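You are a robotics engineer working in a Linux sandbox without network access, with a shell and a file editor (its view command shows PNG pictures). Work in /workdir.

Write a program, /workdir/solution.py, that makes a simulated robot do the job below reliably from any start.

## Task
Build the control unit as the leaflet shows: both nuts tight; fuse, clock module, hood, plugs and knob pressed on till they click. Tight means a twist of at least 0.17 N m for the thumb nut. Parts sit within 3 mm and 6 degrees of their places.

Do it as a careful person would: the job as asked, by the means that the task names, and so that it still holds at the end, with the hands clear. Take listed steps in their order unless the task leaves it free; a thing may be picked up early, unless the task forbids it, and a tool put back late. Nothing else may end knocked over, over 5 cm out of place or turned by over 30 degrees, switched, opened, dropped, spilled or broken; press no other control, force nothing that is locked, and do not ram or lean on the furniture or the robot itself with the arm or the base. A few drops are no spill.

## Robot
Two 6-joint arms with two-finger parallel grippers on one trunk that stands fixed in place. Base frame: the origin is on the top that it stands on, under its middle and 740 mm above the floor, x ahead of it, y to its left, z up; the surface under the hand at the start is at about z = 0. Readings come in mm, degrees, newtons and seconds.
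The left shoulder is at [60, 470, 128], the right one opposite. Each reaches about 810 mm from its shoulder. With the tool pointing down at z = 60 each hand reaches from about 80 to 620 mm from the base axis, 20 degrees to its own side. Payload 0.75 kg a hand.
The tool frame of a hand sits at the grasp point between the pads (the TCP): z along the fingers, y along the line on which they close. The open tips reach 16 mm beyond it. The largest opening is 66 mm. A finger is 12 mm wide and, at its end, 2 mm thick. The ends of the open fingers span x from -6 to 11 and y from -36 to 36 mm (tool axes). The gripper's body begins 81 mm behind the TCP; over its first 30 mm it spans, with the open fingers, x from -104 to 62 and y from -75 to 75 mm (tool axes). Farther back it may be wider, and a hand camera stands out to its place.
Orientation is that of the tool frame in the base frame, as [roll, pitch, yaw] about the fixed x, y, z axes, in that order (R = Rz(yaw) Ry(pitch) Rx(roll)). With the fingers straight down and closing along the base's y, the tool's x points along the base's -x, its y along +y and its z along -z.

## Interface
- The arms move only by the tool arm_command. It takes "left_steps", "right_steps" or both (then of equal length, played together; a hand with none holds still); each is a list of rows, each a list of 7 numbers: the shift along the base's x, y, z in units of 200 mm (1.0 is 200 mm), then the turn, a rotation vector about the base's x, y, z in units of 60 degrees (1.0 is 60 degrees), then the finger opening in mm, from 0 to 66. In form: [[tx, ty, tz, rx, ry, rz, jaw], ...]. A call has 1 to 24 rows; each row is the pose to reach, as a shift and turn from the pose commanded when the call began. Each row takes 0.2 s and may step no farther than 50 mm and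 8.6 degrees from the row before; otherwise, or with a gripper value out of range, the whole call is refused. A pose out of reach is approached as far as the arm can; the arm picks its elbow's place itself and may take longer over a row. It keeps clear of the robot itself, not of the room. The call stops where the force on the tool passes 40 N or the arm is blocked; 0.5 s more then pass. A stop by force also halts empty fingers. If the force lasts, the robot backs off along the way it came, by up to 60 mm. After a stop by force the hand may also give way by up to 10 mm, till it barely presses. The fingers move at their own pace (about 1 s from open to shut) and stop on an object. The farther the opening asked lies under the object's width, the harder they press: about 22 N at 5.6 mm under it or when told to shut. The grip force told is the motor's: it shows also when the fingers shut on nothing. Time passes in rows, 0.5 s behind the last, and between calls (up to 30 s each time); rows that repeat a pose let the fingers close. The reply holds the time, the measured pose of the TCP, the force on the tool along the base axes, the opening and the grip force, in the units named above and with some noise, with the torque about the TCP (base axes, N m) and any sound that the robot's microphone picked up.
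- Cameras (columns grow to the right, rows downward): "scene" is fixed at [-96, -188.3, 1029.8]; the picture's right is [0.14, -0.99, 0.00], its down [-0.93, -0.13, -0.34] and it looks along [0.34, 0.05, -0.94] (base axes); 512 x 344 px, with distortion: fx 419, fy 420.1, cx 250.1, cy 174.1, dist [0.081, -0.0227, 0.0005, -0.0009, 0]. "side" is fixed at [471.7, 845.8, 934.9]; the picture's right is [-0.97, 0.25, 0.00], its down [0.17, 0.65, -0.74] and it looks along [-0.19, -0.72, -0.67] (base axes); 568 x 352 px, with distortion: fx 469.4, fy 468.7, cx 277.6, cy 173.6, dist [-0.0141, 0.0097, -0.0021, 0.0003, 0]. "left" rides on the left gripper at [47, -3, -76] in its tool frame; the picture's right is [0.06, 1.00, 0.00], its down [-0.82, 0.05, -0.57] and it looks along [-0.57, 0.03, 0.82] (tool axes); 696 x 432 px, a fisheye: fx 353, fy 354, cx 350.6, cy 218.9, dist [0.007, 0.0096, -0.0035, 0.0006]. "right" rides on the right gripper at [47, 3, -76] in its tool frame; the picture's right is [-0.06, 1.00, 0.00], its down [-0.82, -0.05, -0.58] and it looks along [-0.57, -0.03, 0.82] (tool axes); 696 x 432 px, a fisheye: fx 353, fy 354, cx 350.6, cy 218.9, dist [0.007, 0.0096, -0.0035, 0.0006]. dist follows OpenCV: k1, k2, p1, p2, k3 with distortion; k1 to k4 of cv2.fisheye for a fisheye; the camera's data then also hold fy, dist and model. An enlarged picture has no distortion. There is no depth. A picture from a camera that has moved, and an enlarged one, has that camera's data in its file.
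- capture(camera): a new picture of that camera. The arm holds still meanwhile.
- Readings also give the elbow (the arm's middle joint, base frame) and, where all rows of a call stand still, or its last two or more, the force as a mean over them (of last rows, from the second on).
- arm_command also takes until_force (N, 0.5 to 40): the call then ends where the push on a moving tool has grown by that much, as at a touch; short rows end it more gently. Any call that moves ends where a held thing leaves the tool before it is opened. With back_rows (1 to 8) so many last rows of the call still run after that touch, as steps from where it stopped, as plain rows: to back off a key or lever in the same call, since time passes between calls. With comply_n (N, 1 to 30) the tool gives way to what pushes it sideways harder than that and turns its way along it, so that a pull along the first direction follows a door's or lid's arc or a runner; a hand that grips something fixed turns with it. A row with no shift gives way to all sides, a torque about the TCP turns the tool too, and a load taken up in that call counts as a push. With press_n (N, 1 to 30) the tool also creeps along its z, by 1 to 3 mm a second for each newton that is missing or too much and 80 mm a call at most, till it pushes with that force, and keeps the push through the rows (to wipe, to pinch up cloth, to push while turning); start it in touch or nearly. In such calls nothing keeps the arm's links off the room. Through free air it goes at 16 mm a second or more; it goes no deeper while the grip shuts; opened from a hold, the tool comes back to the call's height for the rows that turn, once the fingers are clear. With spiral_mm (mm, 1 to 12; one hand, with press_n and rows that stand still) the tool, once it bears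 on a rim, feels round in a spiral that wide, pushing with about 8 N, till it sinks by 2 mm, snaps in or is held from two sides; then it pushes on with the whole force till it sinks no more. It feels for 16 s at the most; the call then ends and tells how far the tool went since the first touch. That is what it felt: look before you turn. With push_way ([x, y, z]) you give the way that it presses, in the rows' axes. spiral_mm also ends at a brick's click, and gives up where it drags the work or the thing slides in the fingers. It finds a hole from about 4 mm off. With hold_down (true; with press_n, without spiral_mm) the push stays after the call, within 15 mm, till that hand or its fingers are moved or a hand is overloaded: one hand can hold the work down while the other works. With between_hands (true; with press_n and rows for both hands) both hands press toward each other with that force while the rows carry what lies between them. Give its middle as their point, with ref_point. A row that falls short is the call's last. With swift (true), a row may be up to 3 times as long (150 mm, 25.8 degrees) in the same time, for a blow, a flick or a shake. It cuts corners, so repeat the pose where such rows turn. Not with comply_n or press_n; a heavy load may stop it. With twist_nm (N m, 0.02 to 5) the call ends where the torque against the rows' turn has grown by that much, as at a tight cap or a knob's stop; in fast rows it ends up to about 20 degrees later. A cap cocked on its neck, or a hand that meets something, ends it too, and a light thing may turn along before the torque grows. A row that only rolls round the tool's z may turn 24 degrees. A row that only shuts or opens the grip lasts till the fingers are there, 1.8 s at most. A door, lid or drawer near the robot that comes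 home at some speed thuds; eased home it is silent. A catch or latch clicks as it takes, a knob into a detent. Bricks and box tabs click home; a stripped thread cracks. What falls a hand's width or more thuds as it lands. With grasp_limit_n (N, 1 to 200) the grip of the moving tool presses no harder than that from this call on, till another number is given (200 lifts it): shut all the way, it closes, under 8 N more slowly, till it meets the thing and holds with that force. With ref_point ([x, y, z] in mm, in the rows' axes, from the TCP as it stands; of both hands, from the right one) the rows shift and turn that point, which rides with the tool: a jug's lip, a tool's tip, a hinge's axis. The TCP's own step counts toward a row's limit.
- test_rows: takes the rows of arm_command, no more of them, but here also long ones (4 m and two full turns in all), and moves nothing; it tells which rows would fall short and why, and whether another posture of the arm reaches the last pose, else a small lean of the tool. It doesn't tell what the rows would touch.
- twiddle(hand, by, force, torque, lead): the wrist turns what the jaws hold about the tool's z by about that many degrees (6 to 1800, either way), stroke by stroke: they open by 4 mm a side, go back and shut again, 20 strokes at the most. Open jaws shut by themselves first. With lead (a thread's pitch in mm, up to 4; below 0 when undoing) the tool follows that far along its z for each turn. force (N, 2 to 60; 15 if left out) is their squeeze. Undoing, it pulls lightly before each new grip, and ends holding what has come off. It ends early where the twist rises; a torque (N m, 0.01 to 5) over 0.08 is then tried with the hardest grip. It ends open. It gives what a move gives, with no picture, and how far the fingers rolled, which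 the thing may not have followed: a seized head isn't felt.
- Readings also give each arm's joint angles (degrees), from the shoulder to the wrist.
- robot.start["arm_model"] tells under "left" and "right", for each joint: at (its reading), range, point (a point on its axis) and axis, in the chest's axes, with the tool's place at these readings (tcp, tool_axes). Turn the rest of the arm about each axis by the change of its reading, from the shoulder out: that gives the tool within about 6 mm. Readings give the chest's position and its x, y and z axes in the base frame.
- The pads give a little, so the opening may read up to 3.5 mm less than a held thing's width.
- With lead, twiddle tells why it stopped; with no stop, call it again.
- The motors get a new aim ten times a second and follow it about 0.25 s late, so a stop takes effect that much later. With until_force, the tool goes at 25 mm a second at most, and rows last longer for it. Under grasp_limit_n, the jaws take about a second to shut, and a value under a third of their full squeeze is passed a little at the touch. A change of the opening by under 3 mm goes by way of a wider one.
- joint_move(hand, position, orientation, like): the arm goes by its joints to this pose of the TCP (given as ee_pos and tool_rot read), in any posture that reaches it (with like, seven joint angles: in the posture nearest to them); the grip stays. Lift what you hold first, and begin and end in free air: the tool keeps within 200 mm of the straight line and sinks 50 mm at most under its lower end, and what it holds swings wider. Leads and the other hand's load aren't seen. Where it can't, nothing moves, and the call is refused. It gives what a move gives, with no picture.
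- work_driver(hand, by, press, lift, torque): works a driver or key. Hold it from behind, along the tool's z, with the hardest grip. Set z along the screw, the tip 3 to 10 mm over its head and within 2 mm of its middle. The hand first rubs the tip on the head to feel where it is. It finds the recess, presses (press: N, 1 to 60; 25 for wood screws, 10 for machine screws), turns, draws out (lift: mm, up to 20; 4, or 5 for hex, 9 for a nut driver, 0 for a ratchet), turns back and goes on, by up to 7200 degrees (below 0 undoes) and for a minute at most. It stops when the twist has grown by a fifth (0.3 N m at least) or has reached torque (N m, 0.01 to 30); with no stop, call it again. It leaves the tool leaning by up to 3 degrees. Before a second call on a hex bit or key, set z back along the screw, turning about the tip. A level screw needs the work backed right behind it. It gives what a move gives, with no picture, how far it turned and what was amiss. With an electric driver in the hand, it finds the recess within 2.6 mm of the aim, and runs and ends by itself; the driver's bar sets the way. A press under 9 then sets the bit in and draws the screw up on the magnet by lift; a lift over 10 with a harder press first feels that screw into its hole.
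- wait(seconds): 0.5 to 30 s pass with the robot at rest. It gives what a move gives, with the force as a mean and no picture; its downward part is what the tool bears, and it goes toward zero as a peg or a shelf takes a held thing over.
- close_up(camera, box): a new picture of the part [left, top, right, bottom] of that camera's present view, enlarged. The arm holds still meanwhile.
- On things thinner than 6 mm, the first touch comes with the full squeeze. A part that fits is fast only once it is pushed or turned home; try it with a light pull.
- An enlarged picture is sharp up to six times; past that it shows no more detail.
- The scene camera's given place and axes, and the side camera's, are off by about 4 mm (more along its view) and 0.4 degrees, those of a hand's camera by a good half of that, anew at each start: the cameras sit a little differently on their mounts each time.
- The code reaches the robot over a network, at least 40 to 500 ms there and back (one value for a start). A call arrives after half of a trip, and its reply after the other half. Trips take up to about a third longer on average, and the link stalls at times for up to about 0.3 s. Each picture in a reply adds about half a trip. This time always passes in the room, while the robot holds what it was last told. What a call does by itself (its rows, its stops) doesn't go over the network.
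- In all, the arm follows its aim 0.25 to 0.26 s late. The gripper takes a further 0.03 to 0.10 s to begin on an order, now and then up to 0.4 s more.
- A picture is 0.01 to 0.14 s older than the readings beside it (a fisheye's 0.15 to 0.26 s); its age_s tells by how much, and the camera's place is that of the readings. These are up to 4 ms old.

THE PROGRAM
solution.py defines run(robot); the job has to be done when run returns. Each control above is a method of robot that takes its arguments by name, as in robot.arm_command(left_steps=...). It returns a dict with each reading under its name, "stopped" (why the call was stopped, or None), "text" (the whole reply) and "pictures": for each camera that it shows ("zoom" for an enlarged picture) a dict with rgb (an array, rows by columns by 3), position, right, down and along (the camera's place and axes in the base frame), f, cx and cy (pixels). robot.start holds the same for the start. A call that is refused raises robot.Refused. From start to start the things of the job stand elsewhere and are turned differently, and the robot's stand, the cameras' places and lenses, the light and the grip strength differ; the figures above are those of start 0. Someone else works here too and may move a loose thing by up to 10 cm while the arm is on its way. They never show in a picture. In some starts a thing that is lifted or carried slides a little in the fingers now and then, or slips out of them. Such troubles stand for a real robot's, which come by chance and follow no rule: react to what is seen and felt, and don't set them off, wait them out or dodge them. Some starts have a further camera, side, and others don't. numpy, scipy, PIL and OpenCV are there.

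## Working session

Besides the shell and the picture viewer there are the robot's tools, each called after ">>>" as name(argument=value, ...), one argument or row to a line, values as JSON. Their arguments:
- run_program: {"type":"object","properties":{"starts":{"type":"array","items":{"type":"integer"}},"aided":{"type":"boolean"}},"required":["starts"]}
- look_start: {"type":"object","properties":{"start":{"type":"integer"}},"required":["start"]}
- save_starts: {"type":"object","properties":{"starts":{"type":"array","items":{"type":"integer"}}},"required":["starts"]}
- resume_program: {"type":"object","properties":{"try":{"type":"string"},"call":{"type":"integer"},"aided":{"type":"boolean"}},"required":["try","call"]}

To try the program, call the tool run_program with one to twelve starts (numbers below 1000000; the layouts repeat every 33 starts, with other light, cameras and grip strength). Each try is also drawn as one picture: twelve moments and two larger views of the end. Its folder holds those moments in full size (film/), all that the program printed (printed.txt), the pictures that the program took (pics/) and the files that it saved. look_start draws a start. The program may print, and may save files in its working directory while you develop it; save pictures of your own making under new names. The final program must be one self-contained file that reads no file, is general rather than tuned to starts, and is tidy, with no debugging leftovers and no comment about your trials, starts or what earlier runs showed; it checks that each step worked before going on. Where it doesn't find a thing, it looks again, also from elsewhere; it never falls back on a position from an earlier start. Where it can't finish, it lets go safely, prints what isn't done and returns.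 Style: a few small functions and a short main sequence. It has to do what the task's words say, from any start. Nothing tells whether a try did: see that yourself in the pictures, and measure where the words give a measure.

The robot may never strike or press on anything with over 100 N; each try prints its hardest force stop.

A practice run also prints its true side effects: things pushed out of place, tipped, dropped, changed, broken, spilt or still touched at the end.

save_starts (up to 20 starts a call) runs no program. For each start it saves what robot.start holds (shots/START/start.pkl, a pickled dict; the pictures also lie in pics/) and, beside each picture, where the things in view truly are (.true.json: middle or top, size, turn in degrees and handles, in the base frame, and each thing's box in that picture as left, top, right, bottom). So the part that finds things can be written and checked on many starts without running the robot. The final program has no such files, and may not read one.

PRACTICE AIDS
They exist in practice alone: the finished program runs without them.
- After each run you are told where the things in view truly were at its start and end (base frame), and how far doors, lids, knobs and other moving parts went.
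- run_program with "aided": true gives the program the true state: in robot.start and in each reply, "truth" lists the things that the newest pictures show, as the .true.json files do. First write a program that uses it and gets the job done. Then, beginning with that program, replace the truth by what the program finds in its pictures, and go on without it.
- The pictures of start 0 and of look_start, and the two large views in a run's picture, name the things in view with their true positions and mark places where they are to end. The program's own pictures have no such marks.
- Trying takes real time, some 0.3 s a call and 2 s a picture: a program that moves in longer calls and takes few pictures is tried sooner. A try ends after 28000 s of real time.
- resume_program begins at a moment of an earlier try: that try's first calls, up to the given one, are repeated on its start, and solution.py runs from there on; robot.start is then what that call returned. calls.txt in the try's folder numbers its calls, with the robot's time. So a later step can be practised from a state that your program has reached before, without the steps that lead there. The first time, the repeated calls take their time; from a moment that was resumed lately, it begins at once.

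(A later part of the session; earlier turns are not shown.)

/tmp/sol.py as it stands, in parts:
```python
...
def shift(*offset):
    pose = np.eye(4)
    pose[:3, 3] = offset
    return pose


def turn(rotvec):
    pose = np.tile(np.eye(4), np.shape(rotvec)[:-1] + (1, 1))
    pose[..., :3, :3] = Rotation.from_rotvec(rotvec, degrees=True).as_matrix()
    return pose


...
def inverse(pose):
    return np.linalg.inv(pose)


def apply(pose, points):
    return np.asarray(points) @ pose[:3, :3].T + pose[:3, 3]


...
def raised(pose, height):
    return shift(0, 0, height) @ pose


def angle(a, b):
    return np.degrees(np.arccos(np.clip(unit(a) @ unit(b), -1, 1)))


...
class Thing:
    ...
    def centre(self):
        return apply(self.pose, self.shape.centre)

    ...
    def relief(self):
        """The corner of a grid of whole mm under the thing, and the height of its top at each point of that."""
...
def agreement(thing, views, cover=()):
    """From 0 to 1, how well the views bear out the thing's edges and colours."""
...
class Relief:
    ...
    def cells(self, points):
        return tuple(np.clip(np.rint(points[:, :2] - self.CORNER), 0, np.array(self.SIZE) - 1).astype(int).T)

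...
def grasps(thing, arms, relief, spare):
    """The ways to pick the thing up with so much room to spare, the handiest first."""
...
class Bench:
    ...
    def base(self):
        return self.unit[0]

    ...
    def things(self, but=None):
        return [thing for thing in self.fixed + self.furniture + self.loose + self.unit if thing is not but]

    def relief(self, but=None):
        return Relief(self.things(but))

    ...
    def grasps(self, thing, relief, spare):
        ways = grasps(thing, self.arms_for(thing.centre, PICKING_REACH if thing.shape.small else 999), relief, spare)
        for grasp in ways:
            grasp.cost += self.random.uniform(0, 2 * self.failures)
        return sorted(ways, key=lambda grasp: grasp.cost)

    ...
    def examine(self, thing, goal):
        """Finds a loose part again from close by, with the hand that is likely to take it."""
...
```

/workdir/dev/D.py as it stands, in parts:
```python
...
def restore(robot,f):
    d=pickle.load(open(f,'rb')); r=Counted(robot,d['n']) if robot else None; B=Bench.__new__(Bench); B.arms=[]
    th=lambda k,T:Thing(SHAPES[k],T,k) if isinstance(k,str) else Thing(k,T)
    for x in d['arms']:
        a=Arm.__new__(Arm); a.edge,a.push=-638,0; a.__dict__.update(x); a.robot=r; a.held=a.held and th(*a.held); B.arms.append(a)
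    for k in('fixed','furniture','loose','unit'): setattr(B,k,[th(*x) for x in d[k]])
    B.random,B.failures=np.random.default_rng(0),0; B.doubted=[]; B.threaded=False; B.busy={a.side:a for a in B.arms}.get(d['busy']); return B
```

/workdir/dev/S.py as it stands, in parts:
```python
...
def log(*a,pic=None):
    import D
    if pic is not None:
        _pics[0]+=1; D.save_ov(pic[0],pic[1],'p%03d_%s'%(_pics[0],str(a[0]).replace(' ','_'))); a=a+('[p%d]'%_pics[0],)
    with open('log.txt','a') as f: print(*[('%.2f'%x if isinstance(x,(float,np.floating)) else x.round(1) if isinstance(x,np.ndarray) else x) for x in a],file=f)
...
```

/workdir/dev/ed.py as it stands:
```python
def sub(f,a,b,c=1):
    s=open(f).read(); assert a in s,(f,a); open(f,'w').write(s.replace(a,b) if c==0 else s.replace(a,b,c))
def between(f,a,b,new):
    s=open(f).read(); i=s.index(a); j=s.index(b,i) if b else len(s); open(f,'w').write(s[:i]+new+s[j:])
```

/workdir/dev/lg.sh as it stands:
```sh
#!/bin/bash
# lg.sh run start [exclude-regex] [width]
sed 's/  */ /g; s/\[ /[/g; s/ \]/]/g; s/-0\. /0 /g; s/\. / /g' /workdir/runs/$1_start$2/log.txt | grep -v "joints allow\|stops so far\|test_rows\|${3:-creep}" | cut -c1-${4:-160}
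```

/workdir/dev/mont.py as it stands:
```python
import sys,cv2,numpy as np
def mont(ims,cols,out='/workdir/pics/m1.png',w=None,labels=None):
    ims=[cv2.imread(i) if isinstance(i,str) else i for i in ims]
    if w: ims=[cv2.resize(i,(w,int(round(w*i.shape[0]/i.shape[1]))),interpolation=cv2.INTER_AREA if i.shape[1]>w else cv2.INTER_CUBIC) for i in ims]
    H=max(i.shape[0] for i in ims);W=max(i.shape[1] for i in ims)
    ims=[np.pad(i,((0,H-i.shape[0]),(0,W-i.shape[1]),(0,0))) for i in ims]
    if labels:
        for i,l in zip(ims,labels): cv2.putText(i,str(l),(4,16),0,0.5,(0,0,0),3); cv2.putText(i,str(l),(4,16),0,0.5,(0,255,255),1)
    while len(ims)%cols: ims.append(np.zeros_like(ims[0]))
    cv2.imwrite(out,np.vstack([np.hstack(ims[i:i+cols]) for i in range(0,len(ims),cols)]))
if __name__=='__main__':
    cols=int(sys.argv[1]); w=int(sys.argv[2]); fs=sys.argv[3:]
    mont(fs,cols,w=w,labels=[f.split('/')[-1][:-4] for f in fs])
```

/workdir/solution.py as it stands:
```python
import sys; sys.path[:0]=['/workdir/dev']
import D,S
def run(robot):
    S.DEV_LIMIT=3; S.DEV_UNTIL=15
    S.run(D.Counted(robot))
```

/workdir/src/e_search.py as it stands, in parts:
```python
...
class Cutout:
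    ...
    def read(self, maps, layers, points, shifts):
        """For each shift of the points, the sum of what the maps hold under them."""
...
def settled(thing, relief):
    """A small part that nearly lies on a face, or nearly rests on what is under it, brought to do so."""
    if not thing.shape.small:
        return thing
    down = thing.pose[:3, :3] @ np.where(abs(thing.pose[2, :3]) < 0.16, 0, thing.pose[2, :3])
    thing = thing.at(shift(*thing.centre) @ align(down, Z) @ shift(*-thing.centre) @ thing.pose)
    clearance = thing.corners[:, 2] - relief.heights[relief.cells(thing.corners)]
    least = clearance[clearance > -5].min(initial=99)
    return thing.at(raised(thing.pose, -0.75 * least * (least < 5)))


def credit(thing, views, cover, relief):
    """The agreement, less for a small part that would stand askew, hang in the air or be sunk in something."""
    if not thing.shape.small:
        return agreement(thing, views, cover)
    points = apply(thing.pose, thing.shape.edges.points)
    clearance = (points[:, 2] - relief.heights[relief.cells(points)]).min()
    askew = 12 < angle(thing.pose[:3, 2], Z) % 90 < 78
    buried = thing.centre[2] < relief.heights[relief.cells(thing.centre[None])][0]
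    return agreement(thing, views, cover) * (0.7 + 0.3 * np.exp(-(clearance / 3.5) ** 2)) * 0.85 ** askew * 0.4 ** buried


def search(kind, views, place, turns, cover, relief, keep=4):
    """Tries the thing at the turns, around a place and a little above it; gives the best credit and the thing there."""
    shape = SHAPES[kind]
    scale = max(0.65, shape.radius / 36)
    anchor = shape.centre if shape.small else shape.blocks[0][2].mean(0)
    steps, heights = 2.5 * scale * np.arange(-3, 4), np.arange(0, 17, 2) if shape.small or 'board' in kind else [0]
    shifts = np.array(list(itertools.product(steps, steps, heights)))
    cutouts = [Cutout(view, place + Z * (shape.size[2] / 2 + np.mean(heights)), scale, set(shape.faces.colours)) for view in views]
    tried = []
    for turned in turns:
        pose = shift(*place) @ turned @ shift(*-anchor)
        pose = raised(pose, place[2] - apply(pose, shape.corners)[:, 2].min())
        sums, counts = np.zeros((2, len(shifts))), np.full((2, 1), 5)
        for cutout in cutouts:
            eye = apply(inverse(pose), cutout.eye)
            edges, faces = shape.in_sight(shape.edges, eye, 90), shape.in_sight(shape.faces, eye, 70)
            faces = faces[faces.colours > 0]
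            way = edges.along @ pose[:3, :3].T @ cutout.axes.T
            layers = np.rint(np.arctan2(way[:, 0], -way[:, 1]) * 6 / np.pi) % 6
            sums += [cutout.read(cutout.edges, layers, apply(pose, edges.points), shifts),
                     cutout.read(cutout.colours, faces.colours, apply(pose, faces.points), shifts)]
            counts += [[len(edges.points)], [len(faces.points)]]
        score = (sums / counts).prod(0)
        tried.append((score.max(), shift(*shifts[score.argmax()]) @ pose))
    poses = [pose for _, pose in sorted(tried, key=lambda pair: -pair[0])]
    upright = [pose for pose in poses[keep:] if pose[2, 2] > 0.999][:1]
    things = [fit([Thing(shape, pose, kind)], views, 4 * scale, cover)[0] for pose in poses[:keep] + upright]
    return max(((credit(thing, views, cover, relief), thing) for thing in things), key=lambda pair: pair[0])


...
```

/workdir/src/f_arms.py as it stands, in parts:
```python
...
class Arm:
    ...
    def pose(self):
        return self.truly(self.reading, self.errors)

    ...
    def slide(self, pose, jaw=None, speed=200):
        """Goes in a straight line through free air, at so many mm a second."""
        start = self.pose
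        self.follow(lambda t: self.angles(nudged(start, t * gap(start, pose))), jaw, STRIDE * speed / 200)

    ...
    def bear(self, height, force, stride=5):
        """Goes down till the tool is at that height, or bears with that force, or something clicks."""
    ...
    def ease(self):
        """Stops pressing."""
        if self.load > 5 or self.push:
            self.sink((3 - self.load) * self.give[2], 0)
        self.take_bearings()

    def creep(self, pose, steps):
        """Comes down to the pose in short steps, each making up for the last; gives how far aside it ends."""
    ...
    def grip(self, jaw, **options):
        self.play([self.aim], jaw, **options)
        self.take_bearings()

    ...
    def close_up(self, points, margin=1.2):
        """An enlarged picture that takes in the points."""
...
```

```bash
cd /workdir; dev/lg.sh 028 18 "creep" 190 | awk '/checkpoint 1 /{f=1} f'
```

```text
checkpoint 1 call 97 clock 184.60
examine left [0.4 -0.2 26.7 -0.4 -179.7 -0.8] tilt 179.45 0.55 0.55 o 0.64 [0 0 -0.2] [p8]
TROUBLE fuse: there is no way to grasp the fuse 
survey tray:0.33 foam:0.43 rack:0.53 hood:0.51 logi:0.39 disp:0.28 spac:0.60 nut:0.55 gree:0.50 nut:0.50 spac:0.50 spac:0.48 cloc:0.45 spac:0.43 knob:0.34 oran:0.34 fuse:0.28
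track [-0.4 0.7 -1.6 0 0.1 -0.1] -1.61 1 0.66 0.66 [p9]
placed [-2.7 1.1 -5.6 -5.5 -5.2 -0.8] 0.24 0.05 [p10]
examine left [0.5 0 0.5 0.3 0.2 -0.1] tilt 0.33 0.49 0.49 o 0.81 [0 0 3.6] [p11]
hover [1 -1.8 0 0.1 0 -0.2] 0.83 tilt 0.02 [-3.4 0 25.5] [p12]
shut [-0.4 0.5 -1.2 0.1 -0.3 0.] 4.10 4.80
 ** stopped in row 5 (left hand): the held thing left the tool; the commanded pose is now the measured one
TROUBLE fuse: the left arm was stopped: stopped in row 5 (left hand): the held thing left the tool; the commanded pose is now the measured one 
survey tray:0.34 foam:0.46 rack:0.50 hood:0.51 logi:0.37 disp:0.27 nut:0.58 nut:0.53 spac:0.51 gree:0.50 spac:0.48 spac:0.48 cloc:0.46 spac:0.45 knob:0.33 oran:0.32 fuse:0.19
track [0 0.7 -1.3 -0.1 -0.1 -0.2] -1.35 1 0.66 0.66 [p13]
placed [-0.8 1.3 6.1 7.8 -0.1 0.7] 0.29 0.12 [p14]
examine left [-0.2 0 1 0.3 -0.4 -1.5] tilt 0.46 0.47 0.47 o 0.80 [0 0 3.2] [p15]
hover [0.8 0.2 0 -0.1 0 0.3] 0.82 tilt 0.02 [0 -3.4 25.5] [p16]
shut [-0.5 0.1 0.2 0.2 -0.3 0.5] 18.10 18.70
 ** stopped in row 4 (left hand): the arm was blocked (hand on something outside); the commanded pose is now the measured one
TROUBLE fuse: the left arm was stopped: stopped in row 4 (left hand): the arm was blocked (hand on something outside); the commanded pose is now the measured one 
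 ** stopped in row 4 (left hand): the held thing left the tool; the commanded pose is now the measured one
TROUBLE fuse: the left arm was stopped: stopped in row 4 (left hand): the held thing left the tool; the commanded pose is now the measured one 
```

```bash
cd /workdir; for s in 14 16 17; do echo "=== $s"; dev/lg.sh 028 $s "creep" 170 | grep -B7 -A7 "TROUBLE.*left the tool" ; done
```

```text
=== 14
track [-0.1 0.6 0 -0.2 0 -0.] -0.25 1 0.71 0.71 [p57]
placed [-0.3 0.1 0.3 0.4 0.4 -0.1] 0.78 0.71 [p58]
checkpoint 8 call 458 clock 719.20
examine right [-0.2 -0.9 1.1 0.2 0 -0.1] tilt 8.25 0.50 o 0.67 [0 0 0.] [p59]
hover [0.3 0.4 0 0.1 -0.1 -0.2] 0.74 tilt 8.16 [-18.4 1.6 22.5] [p60]
shut [-0.5 1.1 -0.5 -0.2 -0.2 -0.2] 37.10 37.90
 ** stopped in row 2 (right hand): the held thing left the tool; the commanded pose is now the measured one
TROUBLE display board: the right arm was stopped: stopped in row 2 (right hand): the held thing left the tool; the commanded pose is now the measured one 
survey tray:0.27 foam:0.49 rack:0.50 hood:0.64 disp:0.51 gree:0.55 oran:0.54 nut:0.52 knob:0.38 nut:0.30
track [-0.1 -0.9 -0.3 -0.1 -0.2 0.] -0.28 2 0.11 0.63 [p61]
placed [-0.7 0.5 0.1 -3.8 1.2 -0.7] 0.13 0.00 [p62]
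examine right [0.5 -0.2 1.6 -0.7 -0.1 -0.] tilt 19.15 0.67 o 0.74 [0 0 0.] [p63]
hover [-0.2 -0.3 0 0.1 0 -0.1] 0.77 tilt 7.10 [-15 8.5 21.6] [p64]
shut [0.3 0.6 2.3 0.1 0.1 -0.1] 25.40 26.00
in hand [0.9 0.2 0.2 -0.1 0.4 -0.8] 0.73 25.40 [p65]
--
 tighten 94.84 -2.48 [0.6, -0.3, 13.4] 0.280
 tighten 97.90 -2.49 [0.8, 0.6, 13.2] 0.340
checkpoint 11 call 1004 clock 1635.50
examine right [-0.2 -0.5 -0.6 0 0.3 -0.1] tilt 0.31 0.71 o 0.72 [0 0 0.] [p124]
hover [0.2 -0.1 0 0 0 0.] 0.83 tilt 0.30 [3.4 0 74.5] [p125]
shut [-0.8 0.7 -0.3 -0.1 -0.1 0.2] 57.20 58
 ** stopped in row 5 (right hand): the held thing left the tool; the commanded pose is now the measured one
TROUBLE hood: the right arm was stopped: stopped in row 5 (right hand): the held thing left the tool; the commanded pose is now the measured one 
survey tray:0.37 foam:0.48 rack:0.47 hood:0.64 gree:0.55 oran:0.53 knob:0.40
track [0.5 -0.2 -0.6 0.1 0 0.1] -0.65 2 0.19 0.66 [p126]
placed [-5.8 1.5 0.6 0.3 3.4 0.9] 0.22 0.12 [p127]
examine right [0.5 -0.5 -0.9 -0.1 0.1 -0.1] tilt 0.27 0.71 o 0.72 [0 0 0.] [p128]
hover [-0.1 -0.2 0 0 0 0.1] 0.83 tilt 0.27 [3.4 0 74.5] [p129]
shut [-0.4 -1.6 0.1 0.2 0 0.3] 57.30 58
in hand [-0.5 0.1 3.2 -0.1 -0.2 0.1] 0.80 57.30 [p130]
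=== 16
placed [-0.4 0.6 -0.5 0.1 -0.4 -1.2] 0.81 0.74 [p42]
checkpoint 4 call 476 clock 850.40
examine right [0.8 0.1 0.9 -0.4 -1.3 -0.] tilt 0.48 0.47 o 0.69 [0 0 0.] [p43]
hover [-0.2 0 0 0 -0.1 0.1] 0.77 tilt 0.54 [34.6 6 20.] [p44]
 bear -1.26 [0.0, 0.3, 5.8] [0.5 0.]
shut [-1.5 -0.3 -0.8 0.1 0.3 0.1] 18.00 18.40
 ** stopped in row 1 (right hand): the held thing left the tool; the commanded pose is now the measured one
TROUBLE logic board: the right arm was stopped: stopped in row 1 (right hand): the held thing left the tool; the commanded pose is now the measured one 
survey tray:0.37 foam:0.45 rack:0.54 hood:0.51 logi:0.58 disp:0.51 cloc:0.59 spac:0.54 spac:0.53 oran:0.51 gree:0.49 nut:0.49 nut:0.36 knob:0.36
track [0.2 -0.2 -0.5 0.1 -0.1 0.] -0.49 2 0.13 0.62 [p45]
placed [1.2 -0.1 -3.6 0.9 -8.2 -0.2] 0.17 0.00 [p46]
examine right [-0.1 0.3 0.4 -0.5 -1.8 -0.1] tilt 0.36 0.61 o 0.70 [0 0 0.] [p47]
hover [0.4 0 0 0.3 0 -0.] 0.69 tilt 0.26 [41.4 6 20.] [p48]
shut [1.2 1.3 -0.9 0.7 -0.5 0.2] 18.10 18.40
in hand [-0.1 -0.2 0.2 0.2 -0.4 -0.1] 0.72 18.10 [p49]
=== 17
placed [0 0.9 0 0.2 0 3.7] 0.83 0.75 [p55]
checkpoint 8 call 407 clock 703.10
examine right [-0.1 -0.4 0.8 0.2 0.2 0.1] tilt 1.51 0.60 o 0.76 [0 0 0.] [p56]
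hover [0.3 0 0 0 -0.1 -0.1] 0.77 tilt 1.47 [-18.4 1.6 22.5] [p57]
shut [0.2 -0.2 -0.5 0 -0.1 0.2] 37.00 37.90
 ** heard: thud
 ** stopped in row 1 (right hand): the held thing left the tool; the commanded pose is now the measured one
TROUBLE display board: the right arm was stopped: stopped in row 1 (right hand): the held thing left the tool; the commanded pose is now the measured one 
survey tray:0.49 foam:0.47 rack:0.57 hood:0.50 disp:0.47 oran:0.54 gree:0.54 nut:0.49 knob:0.36 nut:0.29
track [0.2 0.6 -0.5 0.1 -0.3 -0.] -0.51 2 0.15 0.68 [p58]
placed [0.7 0.5 1.7 3.3 -4.9 -0.4] 0.17 0.00 [p59]
examine right [-0.1 -0.6 -0.4 0.1 0.2 0.1] tilt 1.60 0.54 o 0.67 [0 0 0.] [p60]
hover [0 0.4 0 0 -0.1 -0.1] 0.78 tilt 1.56 [-18.4 1.6 22.5] [p61]
shut [-0.1 -0.7 -0.5 0.1 0 -0.6] 37.10 37.90
in hand [-0.1 0.3 -0.1 0 0 -0.4] 0.76 37.10 [p62]
```

```bash
cd /workdir; python3 dev/mont.py 3 520 runs/028_start18/p008* runs/028_start18/p011* runs/028_start18/p012* runs/028_start18/p015* runs/028_start18/p016*; tail -32 runs/028_start18/calls.txt; ls runs/028_start18/pics | tail -5
```

```text
245 462.8 s capture
246 467.6 s arm_command
247 468.6 s arm_command
248 502.6 s arm_command
249 502.8 s close_up
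250 506.9 s arm_command
251 507.2 s close_up
252 511.8 s arm_command
253 513.9 s arm_command
254 514.2 s close_up
255 516.7 s arm_command
256 517.0 s close_up
257 519.6 s arm_command
258 521.3 s arm_command
259 521.6 s close_up
260 523.1 s arm_command
261 524.7 s arm_command
262 526.2 s arm_command
263 527.8 s arm_command
264 529.3 s arm_command
265 531.1 s arm_command
266 533.5 s arm_command
267 533.7 s close_up
268 535.4 s arm_command
269 536.8 s arm_command
270 539.2 s arm_command
271 541.1 s arm_command
272 542.6 s arm_command
273 543.8 s arm_command
274 545.3 s arm_command
275 546.9 s arm_command
276 549.8 s arm_command
295_zoom.png
298_zoom.json
298_zoom.png
307_zoom.json
307_zoom.png
```

View /workdir/pics/m1.png

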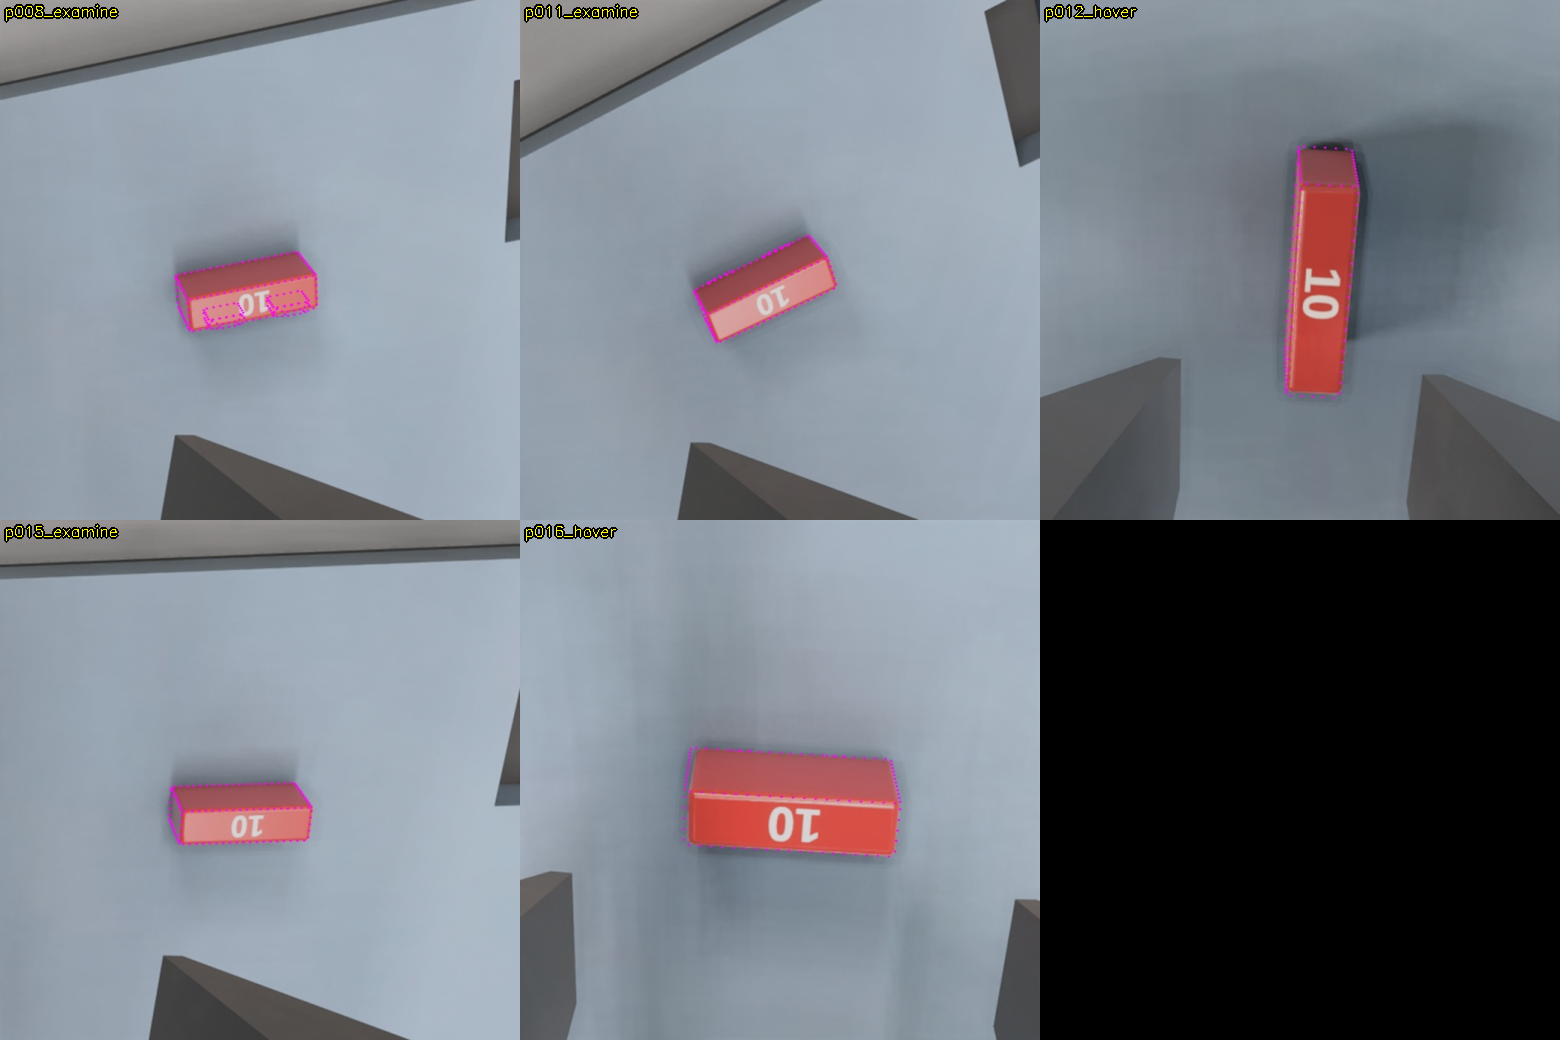

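View /workdir/runs/028_start18/film.png

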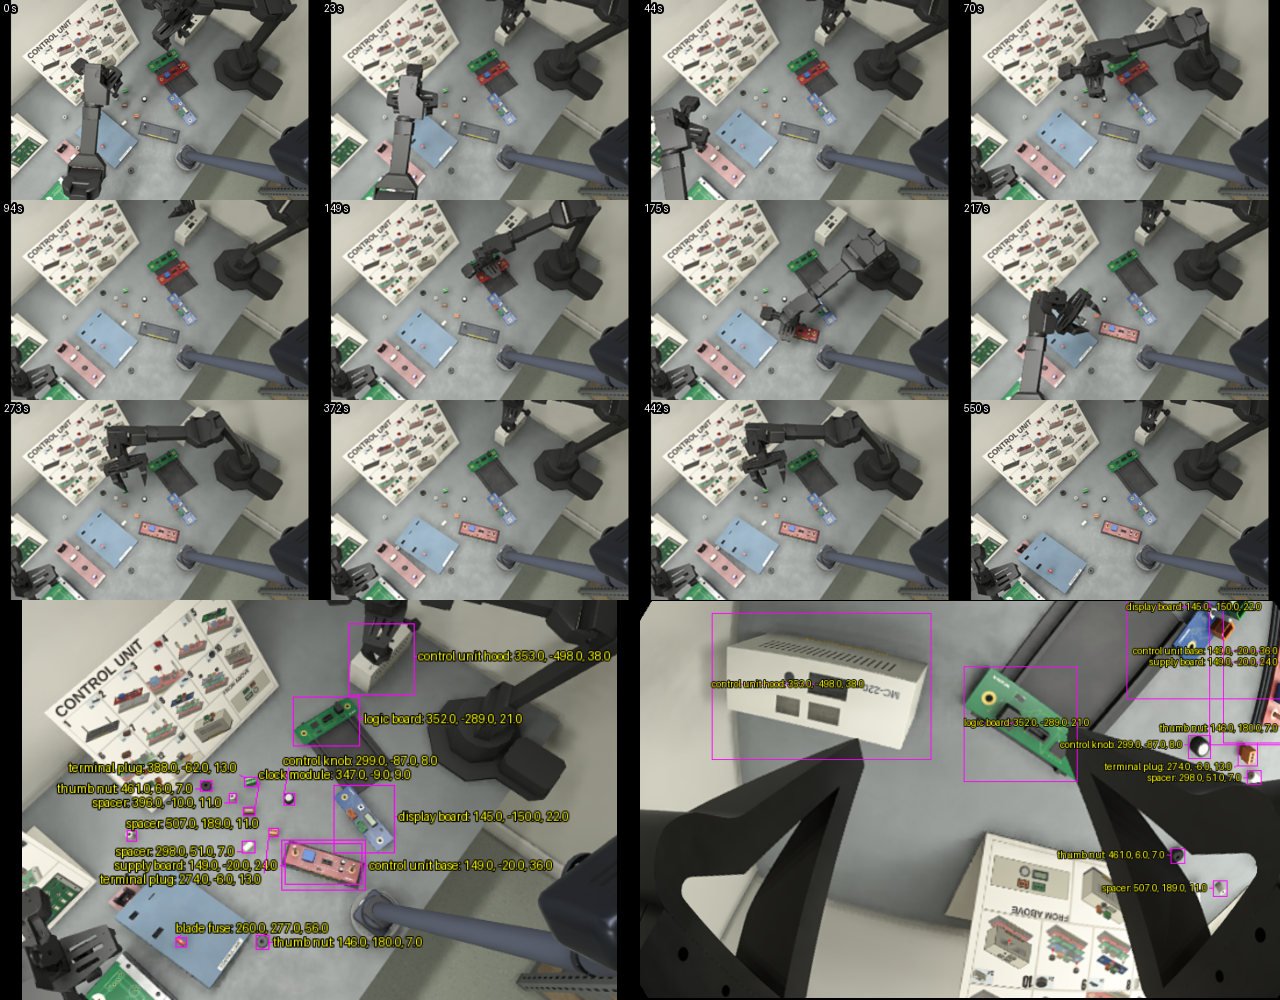

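```bash
cd /workdir; cat > /tmp/e3.py <<'E'
import sys; sys.path[:0]=['/workdir/dev']
from ed import *
f='src/e_search.py'
sub(f,"least = clearance[clearance > -5].min(initial=99)","least = clearance[clearance > -4].min(initial=99)")
between(f,"def credit(","def search(",'''def credit(thing, views, cover, relief):
    """The agreement, less for a small part that would stand askew, hang in the air or be sunk deeper than to its body."""
    if not thing.shape.small:
        return agreement(thing, views, cover)
    points = apply(thing.pose, thing.shape.edges.points)
    clearances = points[:, 2] - relief.heights[relief.cells(points)]
    of_body = thing.shape.edges.faces[:, 0] < thing.shape.firsts[1]
    clearance = min(abs(clearances.min()), abs(clearances[of_body].min()) + 1)
    askew = 12 < angle(thing.pose[:3, 2], Z) % 90 < 78
    buried = thing.centre[2] < relief.heights[relief.cells(thing.centre[None])][0]
    return agreement(thing, views, cover) * (0.7 + 0.3 * np.exp(-(clearance / 3.5) ** 2)) * 0.85 ** askew * 0.4 ** buried


''')
E
python3 /tmp/e3.py
cat > dev/x_rock.py <<'E'
import sys; sys.path[:0]=['/workdir/dev']
from D import *
import D,S
def run(robot):
    B=D.restore(robot,'/workdir/runs/028_start18/ck_1.pkl')
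    th=[t for t in B.loose if t.kind=='fuse'][0]; goal=B.base.pose@shift(8,3,17.4)
    th=B.examine(th,goal); rel=B.relief(th)
    ways=[g for g in B.grasps(th,rel,2) if abs(g.width-18.7)<.1]; g=ways[0]; arm=g.arm
    B.go(arm,raised(th.pose@g.pose,35),g.opening); v=[arm.close_up(th.corners,1.5)]
    th,=fit([th],v,4,B.things(th),(3,3,.1,.3,.3,3)); tool=th.pose@g.pose
    arm.slide(raised(tool,20),speed=80); arm.creep(tool,2); arm.bear(tool[2,3]+.3,5,3); arm.ease(); arm.grip(0)
    def tell(tag):
        r=arm.ask('close_up',camera='left',box=[150,60,550,420]); 
        log(tag,gap(tool,arm.pose),arm.read('contact_force'),arm.read('torque'),arm.read('opening'),[ (t['centre'],t['yaw']) for t in r.get('truth',[]) if 'fuse' in t['name']])
        cv2.imwrite('x_%s.jpg'%tag,r['pictures']['zoom']['rgb'][...,::-1])
    tell('a'); pivot=th.pose@shift(0,0,7)
    for i,a in enumerate((10,-10,10,-10,0)):
        arm.slide(raised(pivot@turn(Y*a)@inverse(pivot)@tool,2+i*1.5),speed=60); tell('b%d'%i)
    arm.slide(raised(tool,20),speed=50); tell('c')
    cv2.imwrite('x_scene.jpg',arm.ask('capture',camera='scene')['pictures']['scene']['rgb'][...,::-1])
E
cp dev/x_rock.py solution.py
```

```text
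(no output)
```

>>> resume_program(
  try="028_start18",
  call=97,
  aided=true,
)

```text
start 18: the program ran to its end; ended at 222 s after 26 calls; force stops 0; side effects: unit fuse is still touched; picture: runs/029_start18/film.png
truly, at the start (base frame, mm): control unit base middle [156.0, -12.0, 36.0], turned -156.0 degrees; supply board middle [277.0, -266.0, 22.0], turned -107.0 degrees; logic board middle [352.0, -288.0, 21.0], turned -107.0 degrees; display board middle [145.0, -150.0, 22.0], turned -14.0 degrees; spacer middle [372.0, 247.0, 11.0], turned -43.0 degrees; spacer middle [396.0, -10.0, 11.0], turned 79.0 degrees; spacer middle [298.0, 51.0, 7.0], turned 176.0 degrees; spacer middle [507.0, 189.0, 11.0], turned -134.0 degrees; thumb nut middle [146.0, 180.0, 7.0], turned 158.0 degrees; thumb nut middle [461.0, 6.0, 7.0], turned -66.0 degrees; blade fuse middle [297.0, 180.0, 17.0], turned 179.0 degrees; clock module middle [347.0, -9.0, 9.0], turned 39.0 degrees; terminal plug middle [388.0, -62.0, 13.0], turned -122.0 degrees; terminal plug middle [274.0, -6.0, 13.0], turned 32.0 degrees; control knob middle [299.0, -87.0, 8.0], turned -105.0 degrees; control unit hood middle [353.0, -498.0, 38.0], turned -90.0 degrees
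truly, at the end (base frame, mm): control unit base middle [156.0, -13.0, 36.0], turned -156.0 degrees; supply board middle [156.0, -13.0, 24.0], turned -156.0 degrees; logic board middle [352.0, -289.0, 21.0], turned -107.0 degrees; display board middle [145.0, -150.0, 22.0], turned -14.0 degrees; spacer middle [372.0, 247.0, 11.0], turned -43.0 degrees; spacer middle [396.0, -10.0, 11.0], turned 79.0 degrees; spacer middle [298.0, 51.0, 7.0], turned 176.0 degrees; spacer middle [507.0, 189.0, 11.0], turned -134.0 degrees; thumb nut middle [146.0, 180.0, 7.0], turned 158.0 degrees; thumb nut middle [461.0, 6.0, 7.0], turned -66.0 degrees; blade fuse middle [298.0, 181.0, 31.0], turned 180.0 degrees; clock module middle [347.0, -9.0, 9.0], turned 39.0 degrees; terminal plug middle [388.0, -62.0, 13.0], turned -122.0 degrees; terminal plug middle [274.0, -6.0, 13.0], turned 32.0 degrees; control knob middle [299.0, -87.0, 8.0], turned -105.0 degrees; control unit hood middle [353.0, -498.0, 38.0], turned -90.0 degrees
```

```bash
cd /workdir; dev/lg.sh 029 18 creep 200; python3 dev/mont.py 4 380 runs/029_start18/x_*.jpg
```

```text
examine left [0.2 -0.5 0.1 -0.4 0.8 -0.1] tilt 0.91 0.73 0.73 o 0.85 [0 0 0.2] [p1]
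a [-0.6 0.2 -1.1 0.3 -0.1 0.5] [0.6, 0.3, 5.3] [-0.01, 0.09, -0.01] 18.00 [([297.0, 180.0, 17.0], 179.0)]
b0 [-3.2 0.4 -0.5 0.1 -9.4 0.4] [3.6, -6.3, -3.7] [-0.01, 0.22, 0.02] 18.50 [([297.0, 180.0, 18.0], 179.0)]
b1 [1.6 -0.3 3.6 -0.1 9.8 -0.1] [-4.7, 3.8, -4.0] [0.07, -0.2, 0.09] 18.30 [([297.0, 180.0, 20.0], 180.0)]
b2 [-3.1 0.5 3.3 0.2 -9.5 -0.5] [2.8, -6.1, -5.4] [0.05, 0.12, -0.01] 18.50 [([297.0, 180.0, 18.0], 180.0)]
b3 [1.6 -0.9 6.5 0.2 9.8 0.5] [-5.6, 5.5, -3.7] [0.05, -0.13, 0.06] 18.30 [([297.0, 179.0, 19.0], -180.0)]
b4 [1.4 0 7.9 -0.1 0.1 -0.2] [3.7, -6.5, -5.4] [0.02, 0.09, -0.11] 17.90 [([299.0, 180.0, 19.0], 180.0)]
c [1 0.7 19.2 0.2 -0.2 0.1] [-0.2, -0.3, -8.1] [-0.02, -0.07, 0.0] 17.90 [([299.0, 181.0, 31.0], 180.0)]
```

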